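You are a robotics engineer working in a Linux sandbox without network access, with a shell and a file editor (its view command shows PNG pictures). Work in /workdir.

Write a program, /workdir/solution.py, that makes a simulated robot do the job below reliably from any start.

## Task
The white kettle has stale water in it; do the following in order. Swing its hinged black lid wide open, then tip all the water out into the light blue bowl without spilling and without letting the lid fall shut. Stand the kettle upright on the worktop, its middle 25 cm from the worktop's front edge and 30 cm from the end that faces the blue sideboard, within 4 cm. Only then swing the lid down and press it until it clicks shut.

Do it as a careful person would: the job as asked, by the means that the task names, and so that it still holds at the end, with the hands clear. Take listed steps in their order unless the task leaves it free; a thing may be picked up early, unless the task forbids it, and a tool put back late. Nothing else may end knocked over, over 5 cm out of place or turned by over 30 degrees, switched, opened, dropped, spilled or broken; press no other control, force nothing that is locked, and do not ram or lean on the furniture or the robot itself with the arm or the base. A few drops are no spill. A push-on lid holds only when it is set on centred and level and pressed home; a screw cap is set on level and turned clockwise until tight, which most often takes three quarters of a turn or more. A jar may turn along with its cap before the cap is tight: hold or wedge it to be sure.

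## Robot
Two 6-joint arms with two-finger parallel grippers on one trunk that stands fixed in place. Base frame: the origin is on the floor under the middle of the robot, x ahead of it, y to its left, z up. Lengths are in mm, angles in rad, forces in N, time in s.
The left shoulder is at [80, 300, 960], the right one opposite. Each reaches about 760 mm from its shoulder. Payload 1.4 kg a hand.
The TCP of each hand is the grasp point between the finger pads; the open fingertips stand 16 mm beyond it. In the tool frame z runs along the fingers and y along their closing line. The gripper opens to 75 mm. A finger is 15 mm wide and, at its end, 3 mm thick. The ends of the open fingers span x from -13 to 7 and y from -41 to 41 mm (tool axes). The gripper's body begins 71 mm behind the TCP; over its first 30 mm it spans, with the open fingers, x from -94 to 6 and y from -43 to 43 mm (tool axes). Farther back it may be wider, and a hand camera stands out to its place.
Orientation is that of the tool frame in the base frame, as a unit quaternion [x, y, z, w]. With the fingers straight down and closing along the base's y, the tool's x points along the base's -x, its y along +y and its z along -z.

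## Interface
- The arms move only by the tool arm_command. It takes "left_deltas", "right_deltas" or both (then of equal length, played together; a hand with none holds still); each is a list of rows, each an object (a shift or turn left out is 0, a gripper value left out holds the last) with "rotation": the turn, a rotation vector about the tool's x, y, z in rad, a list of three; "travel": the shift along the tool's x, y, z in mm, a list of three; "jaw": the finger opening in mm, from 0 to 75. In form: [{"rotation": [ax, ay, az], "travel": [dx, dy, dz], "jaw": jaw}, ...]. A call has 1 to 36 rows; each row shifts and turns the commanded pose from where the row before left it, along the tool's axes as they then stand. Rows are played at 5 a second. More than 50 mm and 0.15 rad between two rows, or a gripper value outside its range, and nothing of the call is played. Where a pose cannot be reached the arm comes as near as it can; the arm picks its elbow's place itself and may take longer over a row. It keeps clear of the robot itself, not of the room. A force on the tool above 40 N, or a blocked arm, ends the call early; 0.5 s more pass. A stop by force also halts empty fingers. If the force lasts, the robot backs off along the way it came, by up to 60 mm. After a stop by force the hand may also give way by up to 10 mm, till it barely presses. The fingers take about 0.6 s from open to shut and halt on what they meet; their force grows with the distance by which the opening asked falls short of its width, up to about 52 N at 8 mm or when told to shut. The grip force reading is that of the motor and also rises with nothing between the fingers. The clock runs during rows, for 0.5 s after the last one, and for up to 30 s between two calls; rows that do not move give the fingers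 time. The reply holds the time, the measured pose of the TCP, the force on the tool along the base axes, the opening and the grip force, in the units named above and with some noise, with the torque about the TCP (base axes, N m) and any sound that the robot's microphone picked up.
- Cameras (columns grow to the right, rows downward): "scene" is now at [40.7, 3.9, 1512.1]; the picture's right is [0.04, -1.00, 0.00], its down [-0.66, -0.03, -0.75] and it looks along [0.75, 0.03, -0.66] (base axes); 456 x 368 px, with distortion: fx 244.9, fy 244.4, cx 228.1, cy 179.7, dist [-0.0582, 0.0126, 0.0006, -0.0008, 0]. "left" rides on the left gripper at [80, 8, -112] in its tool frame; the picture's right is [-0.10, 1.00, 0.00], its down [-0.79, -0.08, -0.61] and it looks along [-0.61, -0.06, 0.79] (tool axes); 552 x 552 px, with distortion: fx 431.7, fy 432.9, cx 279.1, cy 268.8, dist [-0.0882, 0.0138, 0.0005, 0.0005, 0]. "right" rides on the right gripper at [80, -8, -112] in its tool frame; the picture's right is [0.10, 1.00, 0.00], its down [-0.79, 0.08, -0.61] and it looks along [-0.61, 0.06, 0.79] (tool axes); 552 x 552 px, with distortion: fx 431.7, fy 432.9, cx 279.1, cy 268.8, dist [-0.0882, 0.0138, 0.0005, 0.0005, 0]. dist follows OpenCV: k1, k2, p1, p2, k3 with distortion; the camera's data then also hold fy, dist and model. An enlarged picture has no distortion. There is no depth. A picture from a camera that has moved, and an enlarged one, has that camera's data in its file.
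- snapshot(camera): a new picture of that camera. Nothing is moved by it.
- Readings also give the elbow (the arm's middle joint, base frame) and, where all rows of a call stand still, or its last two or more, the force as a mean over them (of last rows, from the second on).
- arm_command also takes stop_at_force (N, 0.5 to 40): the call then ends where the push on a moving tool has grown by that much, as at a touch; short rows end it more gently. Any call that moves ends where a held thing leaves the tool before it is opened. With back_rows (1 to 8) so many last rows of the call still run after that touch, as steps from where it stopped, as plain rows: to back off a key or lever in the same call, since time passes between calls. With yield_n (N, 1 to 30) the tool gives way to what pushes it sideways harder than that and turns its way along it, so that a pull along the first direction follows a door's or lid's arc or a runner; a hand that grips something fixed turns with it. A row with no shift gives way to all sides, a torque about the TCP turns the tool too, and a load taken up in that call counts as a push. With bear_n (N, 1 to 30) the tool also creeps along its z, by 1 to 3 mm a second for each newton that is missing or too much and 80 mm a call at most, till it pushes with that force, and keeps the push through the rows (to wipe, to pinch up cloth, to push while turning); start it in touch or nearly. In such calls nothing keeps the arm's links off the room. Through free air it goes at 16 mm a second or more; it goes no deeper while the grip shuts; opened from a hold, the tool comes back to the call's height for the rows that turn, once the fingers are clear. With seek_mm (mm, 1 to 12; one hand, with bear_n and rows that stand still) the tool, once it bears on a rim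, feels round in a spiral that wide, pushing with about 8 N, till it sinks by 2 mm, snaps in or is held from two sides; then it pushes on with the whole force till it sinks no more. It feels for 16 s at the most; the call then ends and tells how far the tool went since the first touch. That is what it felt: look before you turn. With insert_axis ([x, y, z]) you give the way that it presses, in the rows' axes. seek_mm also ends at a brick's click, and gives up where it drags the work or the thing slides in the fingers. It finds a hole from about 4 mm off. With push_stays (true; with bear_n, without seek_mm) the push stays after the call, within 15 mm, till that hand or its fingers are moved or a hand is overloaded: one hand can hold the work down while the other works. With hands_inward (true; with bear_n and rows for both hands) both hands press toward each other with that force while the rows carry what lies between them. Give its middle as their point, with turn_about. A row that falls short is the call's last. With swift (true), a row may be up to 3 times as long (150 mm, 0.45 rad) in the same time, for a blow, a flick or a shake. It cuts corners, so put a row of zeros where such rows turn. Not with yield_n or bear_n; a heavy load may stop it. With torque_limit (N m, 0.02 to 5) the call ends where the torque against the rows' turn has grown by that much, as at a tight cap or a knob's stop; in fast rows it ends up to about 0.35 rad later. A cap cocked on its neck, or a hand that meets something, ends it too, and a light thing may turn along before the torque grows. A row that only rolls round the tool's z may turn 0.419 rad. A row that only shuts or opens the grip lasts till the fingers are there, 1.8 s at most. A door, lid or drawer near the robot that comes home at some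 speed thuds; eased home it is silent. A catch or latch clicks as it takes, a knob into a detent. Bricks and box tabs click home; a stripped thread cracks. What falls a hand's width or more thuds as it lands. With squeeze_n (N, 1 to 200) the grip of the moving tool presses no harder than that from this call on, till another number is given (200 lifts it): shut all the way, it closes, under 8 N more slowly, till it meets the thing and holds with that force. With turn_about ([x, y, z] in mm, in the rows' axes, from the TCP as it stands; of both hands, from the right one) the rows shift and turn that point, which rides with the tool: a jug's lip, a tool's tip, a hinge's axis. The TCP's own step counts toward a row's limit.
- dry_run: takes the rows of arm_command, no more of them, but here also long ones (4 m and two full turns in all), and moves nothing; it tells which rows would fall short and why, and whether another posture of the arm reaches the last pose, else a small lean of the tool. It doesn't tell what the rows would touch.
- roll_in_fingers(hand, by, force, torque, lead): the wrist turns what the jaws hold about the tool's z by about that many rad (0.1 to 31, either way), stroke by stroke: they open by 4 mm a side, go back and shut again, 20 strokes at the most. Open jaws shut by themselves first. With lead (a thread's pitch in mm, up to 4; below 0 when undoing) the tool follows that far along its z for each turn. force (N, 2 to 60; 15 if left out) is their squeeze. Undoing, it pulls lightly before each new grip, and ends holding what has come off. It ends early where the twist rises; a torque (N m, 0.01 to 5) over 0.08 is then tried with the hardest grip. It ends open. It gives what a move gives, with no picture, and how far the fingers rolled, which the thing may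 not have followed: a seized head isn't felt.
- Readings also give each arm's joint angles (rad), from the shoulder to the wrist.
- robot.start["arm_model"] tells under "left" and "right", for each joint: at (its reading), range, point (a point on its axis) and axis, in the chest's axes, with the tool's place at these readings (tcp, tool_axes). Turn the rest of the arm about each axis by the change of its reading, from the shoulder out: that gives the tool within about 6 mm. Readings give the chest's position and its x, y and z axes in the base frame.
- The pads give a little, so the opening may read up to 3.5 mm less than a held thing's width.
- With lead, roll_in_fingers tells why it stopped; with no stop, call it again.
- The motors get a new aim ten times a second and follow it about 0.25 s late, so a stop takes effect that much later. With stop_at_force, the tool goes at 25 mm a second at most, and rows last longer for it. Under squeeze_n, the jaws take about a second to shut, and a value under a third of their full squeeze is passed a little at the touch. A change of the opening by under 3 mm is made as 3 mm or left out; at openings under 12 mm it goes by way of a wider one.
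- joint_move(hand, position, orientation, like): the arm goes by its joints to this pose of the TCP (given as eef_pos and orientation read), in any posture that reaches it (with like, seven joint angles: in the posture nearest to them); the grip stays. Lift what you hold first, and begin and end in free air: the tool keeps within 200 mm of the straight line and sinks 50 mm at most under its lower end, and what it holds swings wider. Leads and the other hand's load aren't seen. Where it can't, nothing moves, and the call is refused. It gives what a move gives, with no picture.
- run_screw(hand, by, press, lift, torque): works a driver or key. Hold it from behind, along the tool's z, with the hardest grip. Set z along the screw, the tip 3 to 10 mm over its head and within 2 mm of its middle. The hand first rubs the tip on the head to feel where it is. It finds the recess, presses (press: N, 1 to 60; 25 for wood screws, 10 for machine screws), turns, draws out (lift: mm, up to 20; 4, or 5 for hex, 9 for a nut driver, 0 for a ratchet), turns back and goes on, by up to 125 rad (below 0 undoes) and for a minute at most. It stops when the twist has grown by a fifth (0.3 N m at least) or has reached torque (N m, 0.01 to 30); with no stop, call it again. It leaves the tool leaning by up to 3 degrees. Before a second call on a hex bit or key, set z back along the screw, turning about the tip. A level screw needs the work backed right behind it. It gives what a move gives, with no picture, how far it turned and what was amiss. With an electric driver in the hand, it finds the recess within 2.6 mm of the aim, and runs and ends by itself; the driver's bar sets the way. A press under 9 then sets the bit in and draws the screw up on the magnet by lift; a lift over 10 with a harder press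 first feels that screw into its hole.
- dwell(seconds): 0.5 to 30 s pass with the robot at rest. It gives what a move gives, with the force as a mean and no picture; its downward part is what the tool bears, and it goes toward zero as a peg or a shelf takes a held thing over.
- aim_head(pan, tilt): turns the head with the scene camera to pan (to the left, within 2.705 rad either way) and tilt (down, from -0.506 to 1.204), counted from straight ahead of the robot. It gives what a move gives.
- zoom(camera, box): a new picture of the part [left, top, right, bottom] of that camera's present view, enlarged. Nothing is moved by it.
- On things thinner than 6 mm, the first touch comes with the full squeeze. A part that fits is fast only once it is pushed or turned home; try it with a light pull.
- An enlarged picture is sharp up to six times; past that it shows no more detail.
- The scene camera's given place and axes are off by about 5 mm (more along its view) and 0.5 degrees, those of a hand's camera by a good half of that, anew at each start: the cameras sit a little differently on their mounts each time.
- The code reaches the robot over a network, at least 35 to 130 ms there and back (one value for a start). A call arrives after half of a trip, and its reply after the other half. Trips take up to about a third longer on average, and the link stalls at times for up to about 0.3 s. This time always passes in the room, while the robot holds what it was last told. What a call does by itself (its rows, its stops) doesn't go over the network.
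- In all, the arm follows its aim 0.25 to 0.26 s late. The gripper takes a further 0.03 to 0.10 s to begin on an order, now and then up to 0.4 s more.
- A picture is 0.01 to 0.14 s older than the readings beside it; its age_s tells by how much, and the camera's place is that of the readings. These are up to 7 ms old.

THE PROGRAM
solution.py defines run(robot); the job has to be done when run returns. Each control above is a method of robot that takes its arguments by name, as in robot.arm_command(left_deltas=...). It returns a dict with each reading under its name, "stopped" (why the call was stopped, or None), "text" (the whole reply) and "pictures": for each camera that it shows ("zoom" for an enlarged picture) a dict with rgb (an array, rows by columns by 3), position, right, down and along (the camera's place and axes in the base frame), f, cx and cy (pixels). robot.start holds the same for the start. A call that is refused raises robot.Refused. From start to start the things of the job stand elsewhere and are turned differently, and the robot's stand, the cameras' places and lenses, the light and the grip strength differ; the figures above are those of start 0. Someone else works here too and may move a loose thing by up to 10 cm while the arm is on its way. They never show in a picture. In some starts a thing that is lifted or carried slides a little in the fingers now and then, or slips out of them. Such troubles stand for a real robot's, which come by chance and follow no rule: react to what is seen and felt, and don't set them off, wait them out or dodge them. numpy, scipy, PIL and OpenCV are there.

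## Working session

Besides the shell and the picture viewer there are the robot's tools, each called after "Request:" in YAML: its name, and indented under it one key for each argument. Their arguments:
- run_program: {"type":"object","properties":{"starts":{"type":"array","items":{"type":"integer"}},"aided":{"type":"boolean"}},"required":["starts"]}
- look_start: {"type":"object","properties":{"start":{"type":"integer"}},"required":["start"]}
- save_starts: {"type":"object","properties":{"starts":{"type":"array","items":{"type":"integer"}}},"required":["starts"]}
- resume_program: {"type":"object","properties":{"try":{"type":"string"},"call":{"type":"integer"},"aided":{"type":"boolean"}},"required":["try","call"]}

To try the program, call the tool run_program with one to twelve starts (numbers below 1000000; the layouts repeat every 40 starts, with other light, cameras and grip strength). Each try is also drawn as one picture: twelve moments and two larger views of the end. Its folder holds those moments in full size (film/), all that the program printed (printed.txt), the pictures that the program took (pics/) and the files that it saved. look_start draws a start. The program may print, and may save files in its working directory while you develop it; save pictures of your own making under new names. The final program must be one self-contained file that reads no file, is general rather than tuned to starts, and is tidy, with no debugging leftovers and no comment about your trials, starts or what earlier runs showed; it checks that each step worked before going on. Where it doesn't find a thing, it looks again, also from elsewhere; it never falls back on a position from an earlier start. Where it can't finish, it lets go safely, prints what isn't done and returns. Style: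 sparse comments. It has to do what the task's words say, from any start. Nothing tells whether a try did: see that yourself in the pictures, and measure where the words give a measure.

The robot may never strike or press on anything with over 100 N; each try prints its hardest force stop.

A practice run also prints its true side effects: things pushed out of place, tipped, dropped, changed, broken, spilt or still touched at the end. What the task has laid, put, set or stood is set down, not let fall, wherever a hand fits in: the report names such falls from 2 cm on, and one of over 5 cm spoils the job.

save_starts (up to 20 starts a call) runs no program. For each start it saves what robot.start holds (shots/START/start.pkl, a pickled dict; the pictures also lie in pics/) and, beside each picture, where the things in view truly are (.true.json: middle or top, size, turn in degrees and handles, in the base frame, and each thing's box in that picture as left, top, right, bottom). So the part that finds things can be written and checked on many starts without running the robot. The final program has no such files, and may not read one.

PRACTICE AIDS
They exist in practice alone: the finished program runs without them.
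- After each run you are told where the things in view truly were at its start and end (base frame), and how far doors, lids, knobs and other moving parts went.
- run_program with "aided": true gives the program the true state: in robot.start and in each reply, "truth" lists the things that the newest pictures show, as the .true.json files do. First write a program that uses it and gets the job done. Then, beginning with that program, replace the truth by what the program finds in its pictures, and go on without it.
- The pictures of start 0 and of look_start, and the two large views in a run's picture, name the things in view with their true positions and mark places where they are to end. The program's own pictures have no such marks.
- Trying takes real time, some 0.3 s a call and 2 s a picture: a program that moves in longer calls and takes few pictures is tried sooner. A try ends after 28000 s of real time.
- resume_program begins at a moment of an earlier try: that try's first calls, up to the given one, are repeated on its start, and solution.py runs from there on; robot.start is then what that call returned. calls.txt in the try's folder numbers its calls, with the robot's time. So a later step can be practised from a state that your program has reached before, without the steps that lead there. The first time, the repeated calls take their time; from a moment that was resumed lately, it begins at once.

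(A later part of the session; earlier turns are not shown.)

Request:
run_program:
  starts: [0,7,13,63]
  aided: true

```text
start 0: the program ran to its end; ended at 274 s after 158 calls; force stops 0; side effects: none; picture: runs/021_start0/film.png
truly, at the start (base frame, mm): kettle lid middle [585.0, 285.0, 1109.0], turned to -0.0 degrees (shut 0.0, open 82.0); kettle middle [613.0, 288.0, 1008.0], turned 7.0 degrees; bowl middle [549.0, -199.0, 951.0], turned 17.0 degrees; left sink counter worktop top [738.0, 73.0, 910.0], turned -90.0 degrees; kettle switch middle [648.0, 195.0, 932.0], turned to -0.0 degrees (shut 0.0, open 14.0); sink counter cupboard door middle [477.0, 128.0, 515.0], turned to 0.0 degrees (shut 0.0, open 94.0)
truly, at the end (base frame, mm): kettle lid middle [588.0, 237.0, 1109.0], turned to -0.0 degrees (shut 0.0, open 82.0); kettle middle [587.0, 209.0, 1008.0], turned -91.0 degrees; bowl middle [549.0, -199.0, 951.0], turned 17.0 degrees; left sink counter worktop top [738.0, 73.0, 910.0], turned -90.0 degrees
truly, parts that move: kettle lid turns from 0 (shut) to 82 (open) degrees: -0 at the start, -0 to 0.7 on the way, -0 at the end; kettle switch turns from 0 (shut) to 14 (open) degrees: -0 at the start, -0 to -0 on the way, 0 at the end; sink counter cupboard door turns from 0 (shut) to 94 (open) degrees: 0 at the start, 0 to 0 on the way, 0 at the end; spray bottle trigger turns from 0 (shut) to 20 (open) degrees: -0 at the start, -0 to -0 on the way, -0 at the end
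hares [0.82, 0.81, 0.54] goal [683. 169.] off 114 ready 0.85 | true (587,238,0 y-91 t0) lid -0.0
OPEN_LID 
   #131 t232 l 14r p[ 464  268 1143] e[-1  2  2][0 0 0] ld0.00 lag3 F[0 0 2] w74.6
  hand fit share 0.74 moved [ -5 -20  19][-2 -2 -3] lid 2
   #133 t234 l 4r p[ 515  251 1151] e[-4  1 -4][0 1 1] ld0.00 lag6 F[-4  0 -2] w74.6
  hand fit share 0.68 moved [ 1  2 -2][0 0 0] lid 2
   #135 t235 l 4r p[ 556  250 1152] e[-3 -1 -1][0 0 0] ld0.00 lag4 F[ 0 -2  1] w44.6
   #136 t237 l 4r p[ 585  251 1152] e[ 1  1 -1][0 0 0] ld0.00 lag3 F[-4  0 -2] w41.2
   #137 t239 l 1r p[ 586  252 1156] e[2 3 3][ 0 -1  0] ld0.00 lag3 F[-3  0 -1] w0.0
Setback: the fingers missed their hold.
   #138 t241 l 4r p[ 586  253 1157] e[0 0 0][0 0 0] ld0.00 lag0 F[ 0 -1  2] w0.0
   #139 t242 l 1r p[ 586  253 1156] e[0 0 0][0 0 0] ld0.00 lag0 F[1 0 0] w50.5
   #140 t244 l 6r p[ 491  256 1157] e[4 0 2][0 0 0] ld0.00 lag5 F[4 1 2] w50.5
   #141 t246 l 6r p[ 399  259 1290] e[ 3  0 -3][0 0 0] ld0.00 lag4 F[ 1  0 -3] w50.5
   #142 t249 l 14r p[ 274  554 1132] e[2 1 2][0 0 0] ld0.00 lag3 F[2 0 2] w50.5
   #143 t250 l 0r p[ 273  554 1132] e[1 2 2][0 0 0] ld0.00 lag3 F[1 0 1] w50.5
  find_bowl [ 557. -194.] score 0.61 [549.0, -199.0, 951.0]
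LOOK K(593,252,0 y-90 t0) lid 2 shares [0.81, 0.8, 0.55] goal [683. 169.] off 113 ready 0.86 | true (587,238,0 y-91 t0) lid -0.0
OPEN_LID 
   #146 t256 l 14r p[ 464  266 1142] e[-1  0  1][0 0 0] ld0.00 lag2 F[-2  2  0] w74.9
  hand fit share 0.70 moved [ -5 -20  19][-2 -2 -3] lid 2
   #148 t258 l 4r p[ 518  251 1152] e[-1  1 -3][0 1 0] ld0.00 lag4 F[-5 -1 -3] w74.9
  hand fit share 0.65 moved [ 1  3 -2][0 0 0] lid 2
   #150 t260 l 4r p[ 558  250 1154] e[-2 -1  0][0 0 0] ld0.00 lag3 F[0 0 1] w44.9
   #151 t261 l 4r p[ 584  250 1154] e[-1  0  0][0 0 0] ld0.00 lag3 F[-8  0 -4] w41.9
   #152 t263 l 1r p[ 585  252 1156] e[0 2 3][0 0 1] ld0.00 lag4 F[-3  1  0] w0.7
Setback: the fingers missed their hold.
   #153 t265 l 4r p[ 585  252 1157] e[0 0 0][0 0 0] ld0.00 lag0 F[-2  0 -2] w0.7
   #154 t266 l 1r p[ 585  252 1157] e[0 0 0][0 0 0] ld0.00 lag0 F[-1  1 -1] w50.5
   #155 t268 l 6r p[ 488  254 1158] e[ 2 -1  3][ 0 -1  0] ld0.00 lag4 F[4 0 1] w50.5
   #156 t269 l 6r p[ 398  258 1291] e[ 3  2 -3][0 0 0] ld0.00 lag4 F[ 0  1 -6] w50.5
   #157 t273 l 14r p[ 274  554 1133] e[1 1 3][0 0 0] ld0.00 lag4 F[1 0 1] w50.5
   #158 t274 l 0r p[ 274  554 1133] e[1 1 3][0 0 0] ld0.00 lag4 F[1 0 3] w50.5
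Not done: emptying the kettle, standing it on its place and shutting the lid.

start 7: the program ran to its end; ended at 175 s after 89 calls; force stops 0; side effects: none; picture: runs/021_start7/film.png
truly, at the start (base frame, mm): kettle lid middle [585.0, 231.0, 1109.0], turned to -0.0 degrees (shut 0.0, open 82.0); kettle middle [592.0, 204.0, 1008.0], turned -73.0 degrees; bowl middle [639.0, -210.0, 951.0], turned 87.0 degrees; left sink counter worktop top [738.0, 73.0, 910.0], turned -90.0 degrees; kettle switch middle [507.0, 153.0, 932.0], turned to -0.0 degrees (shut 0.0, open 14.0); sink counter cupboard door middle [477.0, 128.0, 515.0], turned to 0.0 degrees (shut 0.0, open 94.0)
truly, at the end (base frame, mm): kettle lid middle [599.0, 184.0, 1166.0], turned to 82.0 degrees (shut 0.0, open 82.0); kettle middle [592.0, 204.0, 1008.0], turned -73.0 degrees; bowl middle [639.0, -210.0, 951.0], turned 87.0 degrees; left sink counter worktop top [738.0, 73.0, 910.0], turned -90.0 degrees
truly, parts that move: kettle lid turns from 0 (shut) to 82 (open) degrees: -0 at the start, -0 to 82 on the way, 82 at the end; kettle switch turns from 0 (shut) to 14 (open) degrees: -0 at the start, -0 to -0 on the way, 0 at the end; sink counter cupboard door turns from 0 (shut) to 94 (open) degrees: 0 at the start, 0 to 0 on the way, 0 at the end; spray bottle trigger turns from 0 (shut) to 20 (open) degrees: -0 at the start, -0 to -0 on the way, -0 at the end
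r p[ 360  185 1143] e[3 0 2][0 0 0] ld0.00 lag4 F[ 2 -1  3] w75.1
   #64 t128 l 16r p[ 273  551 1127] e[ 1 -2 -3][0 0 0] ld0.00 lag4 F[ 0 -2 -5] w75.1
   #65 t129 l 0r p[ 272  552 1127] e[ 0 -1 -3][0 0 0] ld0.00 lag3 F[ 0 -3 -3] w75.1
  find_bowl [ 637. -207.] score 0.54 [639.0, -210.0, 951.0]
LOOK K(580,238,0 y-73 t0) lid 0 shares [0.77, 0.71, 0.69] goal [676. 157.] off 114 ready 0.79 | true (584,231,0 y-73 t0) lid 82.0
OPEN_LID 
   #68 t137 l 16r p[ 425  207 1140] e[1 1 1][0 0 0] ld0.00 lag2 F[ 2 -2  2] w75.1
   #69 t138 l 4r p[ 450  214 1134] e[-2  0 -4][0 0 0] ld0.00 lag4 F[-2  1  0] w75.1
  hand fit share 0.36 moved [  4   0 -23][-2  1  0] lid -0
Setback: the kettle is no longer where it was seen.
   #71 t140 l 6r p[ 359  184 1143] e[ 2 -1  2][0 0 0] ld0.00 lag3 F[ 3 -2  2] w75.1
   #72 t144 l 16r p[ 274  553 1126] e[ 1  0 -4][0 0 0] ld0.00 lag4 F[ 1 -1 -3] w75.1
   #73 t145 l 0r p[ 273  553 1126] e[ 1  1 -4][0 0 0] ld0.00 lag4 F[ 1  0 -2] w75.1
  find_bowl [ 637. -207.] score 0.54 [639.0, -210.0, 951.0]
LOOK K(580,238,0 y-73 t0) lid 0 shares [0.78, 0.72, 0.69] goal [676. 157.] off 114 ready 0.79 | true (584,231,0 y-73 t0) lid 82.0
OPEN_LID 
   #76 t152 l 16r p[ 424  207 1140] e[0 2 1][0 0 0] ld0.00 lag2 F[1 2 2] w75.1
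   #77 t153 l 4r p[ 450  215 1133] e[-2  1 -4][0 1 0] ld0.00 lag5 F[-3  0  0] w75.1
  hand fit share 0.17 moved [  3 -17 -25][-1  3 -3] lid -0
Setback: the kettle is no longer where it was seen.
   #79 t155 l 6r p[ 360  184 1144] e[3 0 3][0 0 0] ld0.00 lag4 F[ 3 -1  1] w75.1
   #80 t159 l 16r p[ 272  552 1128] e[ 0  0 -2][0 0 0] ld0.00 lag2 F[ 0 -2 -4] w75.1
   #81 t160 l 0r p[ 272  553 1128] e[ 0  0 -2][0 0 0] ld0.00 lag2 F[ 0 -2 -3] w75.1
  find_bowl [ 638. -207.] score 0.54 [639.0, -210.0, 951.0]
LOOK K(579,238,0 y-73 t0) lid 0 shares [0.72, 0.69, 0.68] goal [676. 157.] off 114 ready 0.80 | true (584,231,0 y-73 t0) lid 82.0
OPEN_LID 
   #84 t167 l 16r p[ 424  207 1140] e[-1  1  2][0 0 0] ld0.00 lag2 F[-1  2 -1] w75.1
   #85 t168 l 4r p[ 450  215 1133] e[-3  0 -5][0 1 0] ld0.00 lag5 F[-4  2 -3] w75.1
  hand fit share 0.33 moved [  4   0 -23][-2  1  0] lid -0
Setback: the kettle is no longer where it was seen.
   #87 t170 l 6r p[ 359  184 1144] e[ 1 -1  3][0 0 0] ld0.00 lag3 F[ 3 -1  1] w75.1
   #88 t174 l 16r p[ 273  553 1127] e[ 1  0 -3][0 0 0] ld0.00 lag3 F[-1 -2 -5] w75.1
   #89 t175 l 0r p[ 273  553 1127] e[ 1  0 -3][0 0 0] ld0.00 lag3 F[ 0 -1 -2] w75.1
Not done: emptying the kettle, standing it on its place and shutting the lid.

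start 13: the program ran to its end; ended at 438 s after 195 calls; force stops 0; side effects: kettle tipped; kettle is still touched; picture: runs/021_start13/film.png
truly, at the start (base frame, mm): kettle lid middle [632.0, 70.0, 1109.0], turned to -0.0 degrees (shut 0.0, open 82.0); kettle middle [605.0, 79.0, 1008.0], turned 162.0 degrees; bowl middle [721.0, -295.0, 951.0], turned 62.0 degrees; left sink counter worktop top [738.0, -27.0, 910.0], turned -90.0 degrees; kettle switch middle [612.0, 178.0, 932.0], turned to -0.0 degrees (shut 0.0, open 14.0)
truly, at the end (base frame, mm): kettle lid middle [609.0, -341.0, 1160.0], turned to -0.0 degrees (shut 0.0, open 82.0); kettle middle [590.0, -442.0, 1139.0], turned -102.0 degrees; bowl middle [721.0, -295.0, 951.0], turned 62.0 degrees; left sink counter worktop top [738.0, -27.0, 910.0], turned -90.0 degrees; kettle switch middle [481.0, -501.0, 1125.0], turned to -0.0 degrees (shut 0.0, open 14.0); tap spout middle [900.0, -700.0, 1182.0], turned to 0.0 degrees (shut 0.0, open 60.0); spray bottle trigger middle [908.0, -142.0, 1135.0], turned to -0.0 degrees (shut 0.0, open 20.0); spray bottle middle [908.0, -178.0, 1045.0], turned -90.0 degrees
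truly, parts that move: kettle lid turns from 0 (shut) to 82 (open) degrees: -0 at the start, -0 to 82 on the way, -0 at the end; kettle switch turns from 0 (shut) to 14 (open) degrees: -0 at the start, -0 to -0 on the way, -0 at the end; spray bottle trigger turns from 0 (shut) to 20 (open) degrees: -0 at the start, -0 to -0 on the way, -0 at the end; tap spout turns from 0 (shut) to 60 (open) degrees: 0 at the start, 0 to 0 on the way, 0 at the end
 44 lean 2 tau 0.792 lid 81.0 beta 38.5 pitch -45.0
   #171 t279 r 0r p[ 614 -482 1230] e[ 3 -3 -6][0 0 0] ld1.28 lag89 F[  6  -7 -10] w22.5 | z127 t46 ln2 lid81.0 b39 p-45
   #172 t280 r 0r p[ 614 -478 1230] e[ 3 -2 -7][0 0 0] ld1.30 lag91 F[ 11 -11  -6] w22.5 | z128 t47 ln1 lid81.0 b39 p-44
   #173 t281 r 0r p[ 612 -473 1235] e[ 0 -1 -2][0 0 0] ld1.29 lag87 F[11 -9 -8] w22.5 | z135 t49 ln1 lid81.0 b39 p-44
TRUE tilt 49 lean 1 tau 0.835 lid 81.0 beta 38.7 pitch -44.0
TRUE tilt 49 lean 1 tau 0.841 lid 81.0 beta 38.3 pitch -44.3
   #176 t311 r 0r p[ 614 -470 1229] e[ 2 -1 -9][0 1 0] ld1.27 lag95 F[  2  -2 -14] w22.5 | z130 t50 ln2 lid81.0 b39 p-44
   #177 t312 r 0r p[ 613 -467 1233] e[ 0  0 -5][0 1 0] ld1.30 lag94 F[  5  -5 -12] w22.5 | z136 t51 ln1 lid81.0 b38 p-44
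   #178 t313 r 0r p[ 613 -464 1236] e[ 0  0 -3][0 0 0] ld1.32 lag94 F[  2  -3 -12] w22.5 | z140 t52 ln1 lid81.0 b38 p-43
TRUE tilt 52 lean 1 tau 0.868 lid 81.0 beta 38.4 pitch -43.3
TRUE tilt 52 lean -0 tau 0.870 lid 80.9 beta 38.5 pitch -43.1
   #181 t343 r 0r p[ 612 -459 1242] e[-2  2  2][0 0 1] ld1.32 lag89 F[  7  -6 -10] w22.5 | z147 t53 ln-0 lid80.9 b39 p-43
   #182 t344 r 0r p[ 611 -454 1246] e[-4  3  6][0 0 1] ld1.32 lag85 F[ -3   1 -14] w22.5 | z153 t54 ln0 lid80.9 b39 p-43
   #183 t345 r 0r p[ 611 -451 1246] e[-4  3  6][ 0 -1  1] ld1.30 lag83 F[ -2   1 -14] w22.5 | z155 t56 ln-1 lid80.9 b39 p-43
TRUE tilt 56 lean -1 tau 0.897 lid 80.9 beta 39.1 pitch -42.8
TRUE tilt 56 lean -1 tau 0.899 lid 80.9 beta 39.1 pitch -42.8
   #186 t375 r 0r p[ 607 -446 1256] e[-8  5 15][-1 -1  0] ld1.28 lag72 F[-10   6 -17] w22.5 | z168 t57 ln-2 lid80.9 b40 p-43
   #187 t376 r 0r p[ 611 -444 1250] e[-5  4 10][ 0 -1  0] ld1.27 lag74 F[-12   6 -19] w22.5 | z163 t58 ln-1 lid80.9 b40 p-42
   #188 t377 r 0r p[ 613 -442 1249] e[-4  2  9][ 0 -1  0] ld1.27 lag73 F[ -4   2 -12] w22.5 | z164 t60 ln-1 lid80.9 b40 p-43
TRUE tilt 60 lean -1 tau 0.924 lid 80.9 beta 39.6 pitch -42.5
TRUE tilt 59 lean -1 tau 0.923 lid 80.6 beta 39.5 pitch -42.4
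   #191 t407 r 0r p[ 614 -439 1246] e[-3  2  5][0 0 0] ld1.25 lag74 F[-10   5 -18] w22.5 | z163 t61 ln-1 lid80.6 b40 p-43
   #192 t408 r 0r p[ 617 -436 1245] e[-2  1  4][0 0 0] ld1.25 lag73 F[ -7   3 -15] w22.5 | z154 t61 ln0 lid80.6 b40 p-42
   #193 t409 r 0r p[ 616 -433 1242] e[-3  1  1][0 0 0] ld1.24 lag73 F[ -7   3 -13] w22.5 | z160 t63 ln-0 lid80.6 b40 p-42
TRUE tilt 63 lean -1 tau 0.945 lid 80.6 beta 39.9 pitch -42.2
TRUE tilt 63 lean -1 tau 0.945 lid -0.0 beta 39.9 pitch -42.1

start 63: the program ran to its end; ended at 179 s after 89 calls; force stops 0; side effects: none; picture: runs/021_start63/film.png
truly, at the start (base frame, mm): kettle lid middle [541.0, 183.0, 1109.0], turned to -0.0 degrees (shut 0.0, open 82.0); kettle middle [548.0, 156.0, 1008.0], turned -75.0 degrees; bowl middle [666.0, -234.0, 951.0], turned -86.0 degrees; left sink counter worktop top [738.0, -27.0, 910.0], turned -90.0 degrees; kettle switch middle [461.0, 107.0, 932.0], turned to -0.0 degrees (shut 0.0, open 14.0)
truly, at the end (base frame, mm): kettle lid middle [554.0, 135.0, 1166.0], turned to 82.0 degrees (shut 0.0, open 82.0); kettle middle [549.0, 156.0, 1008.0], turned -76.0 degrees; bowl middle [666.0, -234.0, 951.0], turned -86.0 degrees; left sink counter worktop top [738.0, -27.0, 910.0], turned -90.0 degrees
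truly, parts that move: kettle lid turns from 0 (shut) to 82 (open) degrees: -0 at the start, -0 to 82 on the way, 82 at the end; kettle switch turns from 0 (shut) to 14 (open) degrees: -0 at the start, -0 to -0 on the way, 0 at the end; spray bottle trigger turns from 0 (shut) to 20 (open) degrees: -0 at the start, -0 to -0 on the way, -0 at the end
0 1142] e[ 1 -2  1][0 0 0] ld0.00 lag3 F[ 1 -2  2] w74.9
   #64 t129 l 17r p[ 273  553 1126] e[ 1  1 -4][0 0 0] ld0.00 lag4 F[ 1  0 -1] w74.9
   #65 t130 l 0r p[ 272  553 1126] e[ 0  1 -4][0 0 0] ld0.00 lag4 F[ 1 -2 -3] w74.9
  find_bowl [ 666. -226.] score 0.53 [666.0, -234.0, 951.0]
LOOK K(536,192,0 y-76 t0) lid 0 shares [0.77, 0.72, 0.69] goal [676.  58.] off 182 ready 1.00 | true (542,183,0 y-76 t0) lid 82.0
OPEN_LID 
   #68 t138 l 17r p[ 380  170 1207] e[ 1  1 -2][0 0 0] ld0.00 lag2 F[1 1 1] w74.9
   #69 t140 l 4r p[ 407  178 1142] e[-1  1  5][ 0 -1  0] ld0.00 lag5 F[-1 -1  2] w74.9
  hand fit share 0.19 moved [ -1 -11   5][-1 -1 -2] lid -0
Setback: the kettle is no longer where it was seen.
   #71 t142 l 6r p[ 313  151 1143] e[ 2 -1  2][0 0 0] ld0.00 lag3 F[ 2 -4  1] w74.9
   #72 t146 l 18r p[ 272  554 1127] e[ 0  1 -3][0 0 0] ld0.00 lag3 F[ 1 -1 -2] w74.9
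   #73 t147 l 0r p[ 273  553 1127] e[ 0  1 -3][0 0 0] ld0.00 lag3 F[ 0  0 -3] w74.9
  find_bowl [ 666. -226.] score 0.52 [666.0, -234.0, 951.0]
LOOK K(536,192,0 y-76 t0) lid 0 shares [0.78, 0.74, 0.7] goal [676.  58.] off 182 ready 1.00 | true (542,183,0 y-76 t0) lid 82.0
OPEN_LID 
   #76 t155 l 17r p[ 379  171 1205] e[ 0  2 -4][1 1 0] ld0.00 lag4 F[-1  3 -4] w74.9
   #77 t156 l 4r p[ 407  178 1142] e[-1  1  4][0 0 0] ld0.00 lag5 F[-1 -1  2] w74.9
  hand fit share 0.19 moved [ -1 -11   5][-1 -1 -2] lid -0
Setback: the kettle is no longer where it was seen.
   #79 t159 l 6r p[ 313  151 1142] e[ 2 -1  1][0 0 0] ld0.00 lag2 F[ 2 -1  0] w74.9
   #80 t163 l 18r p[ 273  554 1127] e[ 1  1 -3][0 0 0] ld0.00 lag3 F[ 1 -1 -1] w74.9
   #81 t164 l 0r p[ 273  554 1127] e[ 1  1 -3][0 0 0] ld0.00 lag3 F[ 2 -1 -1] w74.9
  find_bowl [ 666. -226.] score 0.53 [666.0, -234.0, 951.0]
LOOK K(536,192,0 y-76 t0) lid 0 shares [0.74, 0.74, 0.7] goal [676.  58.] off 182 ready 1.00 | true (542,183,0 y-76 t0) lid 82.0
OPEN_LID 
   #84 t171 l 17r p[ 379  171 1206] e[ 0  2 -2][0 0 0] ld0.00 lag3 F[-1  2 -1] w74.9
   #85 t172 l 4r p[ 406  177 1142] e[-2  0  5][0 0 0] ld0.00 lag5 F[-1 -1  2] w74.9
  hand fit share 0.19 moved [ -1 -11   5][-1 -1 -2] lid 0
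Setback: the kettle is no longer where it was seen.
   #87 t174 l 6r p[ 313  150 1142] e[ 1 -2  1][0 0 0] ld0.00 lag3 F[ 1 -2  1] w74.9
   #88 t178 l 17r p[ 274  553 1128] e[ 1  0 -2][0 0 0] ld0.00 lag2 F[ 1  0 -1] w74.9
   #89 t179 l 0r p[ 274  553 1128] e[ 1  0 -2][0 0 0] ld0.00 lag2 F[ 1  0 -1] w74.9
Not done: emptying the kettle, standing it on its place and shutting the lid.
```

```bash
cd /workdir && ls runs | tail -20 && wc -l src/*.py && cat mk.sh
```

```text
006_start21
007_start21
008_start21
009_start21
010_start21
011_start21
012_start21
013_start21
014_start0
014_start17
015_start21
016_start21
017_start21
018_start21
019_start21
020_start21
021_start0
021_start13
021_start63
021_start7
  185 src/a_geo.py
  118 src/b_model.py
  208 src/c_vis.py
  194 src/d_plan.py
  125 src/e_arm.py
  292 src/f_job.py
   75 src/z_dev.py
 1197 total
#!/bin/sh
# mk.sh dev | final
cd /workdir
if [ "$1" = final ]; then cat src/[a-y]_*.py > solution.py; else cat src/[a-z]_*.py > solution.py; fi
python3 -c "import ast;ast.parse(open('solution.py').read())" && wc -l solution.py
```

```bash
cd /workdir && cat src/a_geo.py src/b_model.py
```

```text
"""Opens the kettle, empties it into the bowl, stands it on its place and clicks the lid shut.

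Lengths are in mm, angles in rad, poses are 4 x 4 matrices in the base frame. The kettle's own
frame has its origin under its axis, z up and x toward the handle.
"""
import itertools
import time

import cv2
import numpy as np
from scipy.ndimage import gaussian_filter1d, map_coordinates, minimum_filter1d
from scipy.spatial.transform import Rotation

X, Y, Z = np.eye(3)
DEG = np.pi / 180


class Setback(Exception):
    """A step did not work out; the scene has to be looked at afresh."""


# ---------------------------------------------------------------- geometry

def unit(v):
    return v / (np.linalg.norm(v, axis=-1, keepdims=True) + 1e-9)


def level(angle):
    return np.stack([np.cos(angle), np.sin(angle), 0 * angle], -1)


def rot(axis, angle):
    return Rotation.from_rotvec(np.asarray(axis) * angle).as_matrix()


def pose(R=np.eye(3), p=(0, 0, 0)):
    T = np.eye(4)
    T[:3, :3], T[:3, 3] = R, p
    return T


def move(T, pts):
    shift = T[..., None, :3, 3] if np.ndim(pts) > 1 else T[..., :3, 3]
    return pts @ np.swapaxes(T[..., :3, :3], -1, -2) + shift


def shifted(T, by):
    return pose(p=by) @ T


def backed(T, distance):
    return T @ pose(p=-distance * Z)


def turn_between(A, B):
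    return Rotation.from_matrix(A[:3, :3].T @ B[:3, :3]).as_rotvec()


def gap(A, B):
    return np.linalg.norm(B[:3, 3] - A[:3, 3]), np.linalg.norm(turn_between(A, B))


def blend(A, B, u):
    return pose(A[:3, :3] @ rot(turn_between(A, B), u), A[:3, 3] + (B[:3, 3] - A[:3, 3]) * u)


def eased(n):
    u = np.arange(1, n + 1) / n
    return u * u * (3 - 2 * u)


def wrap(angle):
    return (angle + np.pi) % (2 * np.pi) - np.pi


def yaw_of(T):
    return np.arctan2(T[1, 0], T[0, 0])


def tilt_of(T):
    return np.arccos(np.clip(T[2, 2], -1, 1))


def pointing(azimuth, down):
    """Tool axes with the fingers toward an azimuth, dipped by an angle, the camera below them."""
    return rot(Z, azimuth) @ rot(Y, np.pi / 2 + down)


# ---------------------------------------------------------------- the arms

SIDE = {"left": -1.0, "right": 1.0}
UPPER, FORE, FORE_BEND, WRIST = 264.0, 252.2, 0.2402, 74.0
TCP_OFF = np.array([44.0, 0.0, 166.3])
LIMITS = np.array([[-2.583, 3.019], [-1.536, 2.059], [0.035, 3.054],
                   [-1.536, 1.536], [0.035, 3.107], [-2.059, 2.059]])
GIVE = np.array([0, 0.12, 0.21, 0.8, 0.8, 0.8]) / 1000  # joint sag in rad per mm of the kettle's lever
HAND_BALLS = np.array([[-3, 27, 5, 12], [-3, -27, 5, 12], [-10, 25, -25, 19], [-10, -25, -25, 19],
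                       [-20, 22, -55, 27], [-20, -22, -55, 27], [-22, 33, -95, 32], [-22, -33, -95, 32],
                       [-66, 33, -95, 32], [-66, -33, -95, 32], [-44, 0, -125, 38], [-50, 0, -166, 45],
                       [-95, 0, -166, 38], [30, 0, -112, 13], [55, 0, -112, 13], [80, 0, -112, 20]], float)


def arm_foot(hand):
    return np.array([60, -300 * SIDE[hand], 960.0])


def forward(hand, q):
    s = SIDE[hand]
    pitch = q[1] + q[2] + q[3]
    angles = np.array([np.pi / 2, q[1], q[1] + q[2] - FORE_BEND, pitch])
    links = np.array([20, UPPER, FORE, WRIST])
    wrist = arm_foot(hand) + level(s * q[0]) * (links @ np.sin(angles)) + Z * (links @ np.cos(angles))
    R = rot(Z, s * q[0]) @ rot(Y, pitch) @ rot(X, s * (q[4] - np.pi / 2)) @ rot(Z, s * q[5])
    return pose(R, wrist + R @ TCP_OFF)


def inverse(hand, T):
    """Joint angles and the places of shoulder, elbow and the two wrist joints, for poses [..., 4, 4]."""
    s, R = SIDE[hand], T[..., :3, :3]
    wrist = T[..., :3, 3] - R @ TCP_OFF
    d = wrist - arm_foot(hand)
    azimuth = np.arctan2(d[..., 1], d[..., 0])
    out = level(azimuth)
    ahead, side = (np.einsum("...i,...ij->...j", v, R) for v in (out, np.cross(Z, out)))
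    pitch = wrap(np.arctan2(ahead[..., 2], R[..., 2, 2]) - 2) + 2
    r = np.hypot(d[..., 0], d[..., 1]) - 20 - WRIST * np.sin(pitch)
    h = d[..., 2] - WRIST * np.cos(pitch)
    bend = np.arccos(np.clip((r * r + h * h - UPPER ** 2 - FORE ** 2) / (2 * UPPER * FORE), -1, 1))
    lean = np.arctan2(r, h) - np.arctan2(FORE * np.sin(bend), UPPER + FORE * np.cos(bend))
    q = np.stack([s * azimuth, lean, bend + FORE_BEND, pitch - lean - bend - FORE_BEND,
                  np.pi / 2 - s * np.arcsin(np.clip(side[..., 2], -1, 1)),
                  s * np.arctan2(side[..., 0], side[..., 1])], -1)
    shoulder = arm_foot(hand) + 20 * out
    elbow = shoulder + UPPER * (np.sin(lean)[..., None] * out + np.cos(lean)[..., None] * Z)
    return q, np.stack([shoulder, elbow, shoulder + r[..., None] * out + h[..., None] * Z, wrist], -2)


def sag(hand, T, centre):
    """How far the joints give under the kettle's weight, borne at a point of the tool's frame."""
    q, joints = inverse(hand, T)
    out = level(SIDE[hand] * q[..., 0])
    side, pitch = np.cross(Z, out), q[..., 1:4].sum(-1, keepdims=True)
    axes = np.stack([0 * side, side, side, side, SIDE[hand] * (np.cos(pitch) * out - np.sin(pitch) * Z),
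                     SIDE[hand] * T[..., :3, 2]], -2)
    levers = move(T, centre)[..., None, :] - joints[..., [0, 0, 1, 2, 3, 3], :]
    return GIVE * (np.cross(levers, -Z) * axes).sum(-1)


def arm_balls(hand, T):
    """Centres and radii of balls that cover the hand and the arm."""
    joints = inverse(hand, T)[1]
    along = [joints[..., i, :] * (1 - u) + joints[..., i + 1, :] * u
             for i, n in enumerate((5, 6, 2)) for u in np.arange(n) / n]
    centres = np.concatenate([move(T, HAND_BALLS[:, :3]), np.stack(along, -2)], -2)
    return centres, np.r_[HAND_BALLS[:, 3], np.full(len(along), 44.0)]


def comfort(hand, T, load_at=None):
    """1 or more well within the arm's reach, 0 at a joint's end or with the elbow nearly straight."""
    q = inverse(hand, T)[0]
    slack = (q[..., 2] - FORE_BEND - 0.4) / 0.35
    if load_at is not None:
        q = q - sag(hand, T, load_at)
    return np.minimum(slack, (np.minimum(q - LIMITS[:, 0], LIMITS[:, 1] - q).min(-1) - 0.02) / 0.2)


def straight(A, B):
    return lambda u: blend(A, B, u)


def by_joints(hand, A, B):
    a, b = inverse(hand, A)[0], inverse(hand, B)[0]
    return lambda u: forward(hand, a + (b - a) * u)


def samples(curve, n=13):
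    return np.array([curve(u) for u in np.linspace(0, 1, n)])


def length_of(curve):
    """In steps of 16 mm or 3 degrees."""
    marks = samples(curve)
    return sum(max(distance / 16, turn / (3 * DEG)) for distance, turn in map(gap, marks, marks[1:]))


# ---------------------------------------------------------------- the things

TOP = 910.0
SLAB = 30.0
BOWL = np.array([[45, 0], [66, 17], [80, 40], [88, 65], [90, 82.0]])
BODY = np.array([[78, 0], [78, 30], [61.5, 196.0]])
HINGE = np.array([58.0, 0, 199])
KNOB = np.array([-16.0, 0, 222])
LIP = np.array([-81.0, 0, 196])
SWITCH = np.array([52.0, -97, 22])
BAR = np.array([121.5, 0, 140])
WEIGHT_AT = np.array([8.0, 0, 75])
MIDDLE = np.array([14.0, 0, 0])
OPEN = 82 * DEG
THICK = 23.0  # of the handle, and of the knob


def rounded(points, step, blur):
    points = np.asarray(points, float)
    s = np.r_[0, np.cumsum(np.linalg.norm(np.diff(points, axis=0), axis=1))]
    t = np.linspace(0, s[-1], int(s[-1] / step) + 2)
    return gaussian_filter1d(np.column_stack([np.interp(t, s, c) for c in points.T]), blur / step, axis=0, mode="nearest")


def revolved(profile, n=73):
    return profile[:, None, :1] * level(np.linspace(0, 2 * np.pi, n)) + profile[:, None, 1:] * Z


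def with_normals(grid):
    return grid, unit(np.cross(np.gradient(grid, axis=1), np.gradient(grid, axis=0)))


def black_parts():
    a = np.linspace(0, 2 * np.pi, 25)[:, None]
    across = np.cross(Y, unit(np.gradient(HANDLE, axis=0)))
    handle = HANDLE[:, None] + 11.4 * (np.cos(a) * across[:, None] + np.sin(a) * Y)
    dome = [[58.8 * u, 208.9 - 7.5 * u * u] for u in np.linspace(1, 0.01, 8)]
    lid = revolved(rounded([[53, 195], [58.8, 195]] + dome, 1.5, 1.2))
    lid[..., 0] = np.maximum(lid[..., 0], -42.1 + 0.02 * lid[..., 0])
    knob = revolved(rounded([[4.6, 207], [4.6, 216], [11.2, 219.5], [11.2, 225.5], [0.1, 227.5]], 0.7, 1.5), 25)
    ring = revolved(rounded([[73, 0], [78, 0], [78, 15.3]], 1.5, 1))
    return {"handle": with_normals(handle), "lid": with_normals(lid),
            "knob": with_normals(knob + KNOB * X), "ring": with_normals(ring)}


HANDLE = rounded([[52, 0, 176], [120.9, 0, 181.7], [128.1, 0, 45.8], [66, 0, 35]], 1, 21)
HANDLE = HANDLE[np.linspace(0, len(HANDLE) - 1, 49).astype(int)]
PARTS = black_parts()
BOWL_SHELL = with_normals(revolved(rounded(BOWL, 2, 5)))
KETTLE_BALLS = np.vstack(
    [np.c_[revolved(np.array([[64, 14], [60, 60], [56, 105], [51, 150], [48, 184]]), 13)[:, 1:].reshape(-1, 3), np.full(60, 15)],
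     np.c_[HANDLE[12:40:4], np.full(7, 13)], [[*SWITCH, 20], [*LIP + 6 * X, 8], [50, 0, 262, 55]]])


def standing(x, y, yaw):
    return pose(rot(Z, yaw), (x, y, TOP))


def swing(angle):
    R = rot(Y, angle)
    return pose(R, HINGE - R @ HINGE)


def depth_in(pts, lid):
    """Rough signed distances of points in the kettle's frame from its body, its handle and its lid."""
    x, y, z = np.moveaxis(pts, -1, 0)
    body = np.maximum(np.hypot(x, y) - np.interp(z, BODY[:, 1], BODY[:, 0]), np.maximum(-z, z - 196))
    path = HANDLE[[0, 10, 14, 18, 31, 35, 39, 48], ::2]
    d, ab = pts[..., None, ::2] - path[:-1], np.diff(path, axis=0)
    t = np.clip((d * ab).sum(-1) / (ab * ab).sum(-1), 0, 1)
    handle = np.hypot(np.linalg.norm(d - t[..., None] * ab, axis=-1).min(-1), y) - 11.3
    x, y, z = np.moveaxis(move(swing(-lid), pts), -1, 0)
    r, k = np.hypot(x, y), np.hypot(x - KNOB[0], y)
    plate = np.max([r - 58.8, -43 - x, 195 - z, z - 208.9 + 5.5 * np.minimum(r / 59, 1) ** 2], axis=0)
    knob = np.minimum(np.maximum(k - 11, abs(z - 222) - 4), np.maximum(k - 5, abs(z - 212) - 8))
    return body, handle, np.minimum(plate, knob)


def contour(part, eye):
    """Points and outward normals where a surface turns away from the eye."""
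    P, N = part
    facing = (N * (P - eye)).sum(-1)
    pts, normals = [], []
    for a, b in ((np.s_[:-1], np.s_[1:]), (np.s_[:, :-1], np.s_[:, 1:])):
        hit = facing[a] * facing[b] < 0
        w = (facing[a][hit] / (facing[a][hit] - facing[b][hit]))[:, None]
        pts.append(P[a][hit] * (1 - w) + P[b][hit] * w)
        normals.append(N[a][hit] * (1 - w) + N[b][hit] * w)
    pts, normals = np.vstack(pts), np.vstack(normals)
    keep = np.unique(np.round(pts / 3), axis=0, return_index=True)[1]
    return pts[keep], unit(normals[keep])


def outline(K, lid, eye):
    """The visible outline of the kettle's black parts in its frame: points, normals, tangents, names."""
    eye = move(np.linalg.inv(K), eye)
    pts, normals, names = [], [], []
    for name, part in PARTS.items():
        S = swing(lid if name in ("lid", "knob") else 0)
        p, n = contour(part, move(np.linalg.inv(S), eye))
        pts.append(move(S, p))
        normals.append(n @ S[:3, :3].T)
        names += [name] * len(p)
    out = level(np.arange(72) * 5 * DEG)
    seam = out * 78 + 15.3 * Z
    seam = seam[(out * unit(eye - seam)).sum(1) > 0.3]
    pts, normals = np.vstack(pts + [seam]), np.vstack(normals + [np.tile(Z, (len(seam), 1))])
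    names = np.array(names + ["seam"] * len(seam))
    ray, steps = unit(eye - pts), np.arange(-200, 200, 4.0)
    body, handle, plate = depth_in((pts + 2 * normals)[:, None] + ray[:, None] * steps[:, None], lid)
    hit = np.minimum(body, np.minimum(handle, plate)) < -0.3
    nearest = len(steps) - 1 - np.argmax(hit[:, ::-1], axis=1)
    on_white = (body[np.arange(len(pts)), nearest] < -0.3) | (names == "seam")
    seen = (~hit.any(1) | on_white & (steps[nearest] < 6)) & (depth_in(pts, lid)[0] > -1.5)
    tangents = unit(np.cross(normals, np.where((names == "seam")[:, None], pts * [1, 1, 0], ray)))
    return pts[seen], normals[seen], tangents[seen], names[seen]
```

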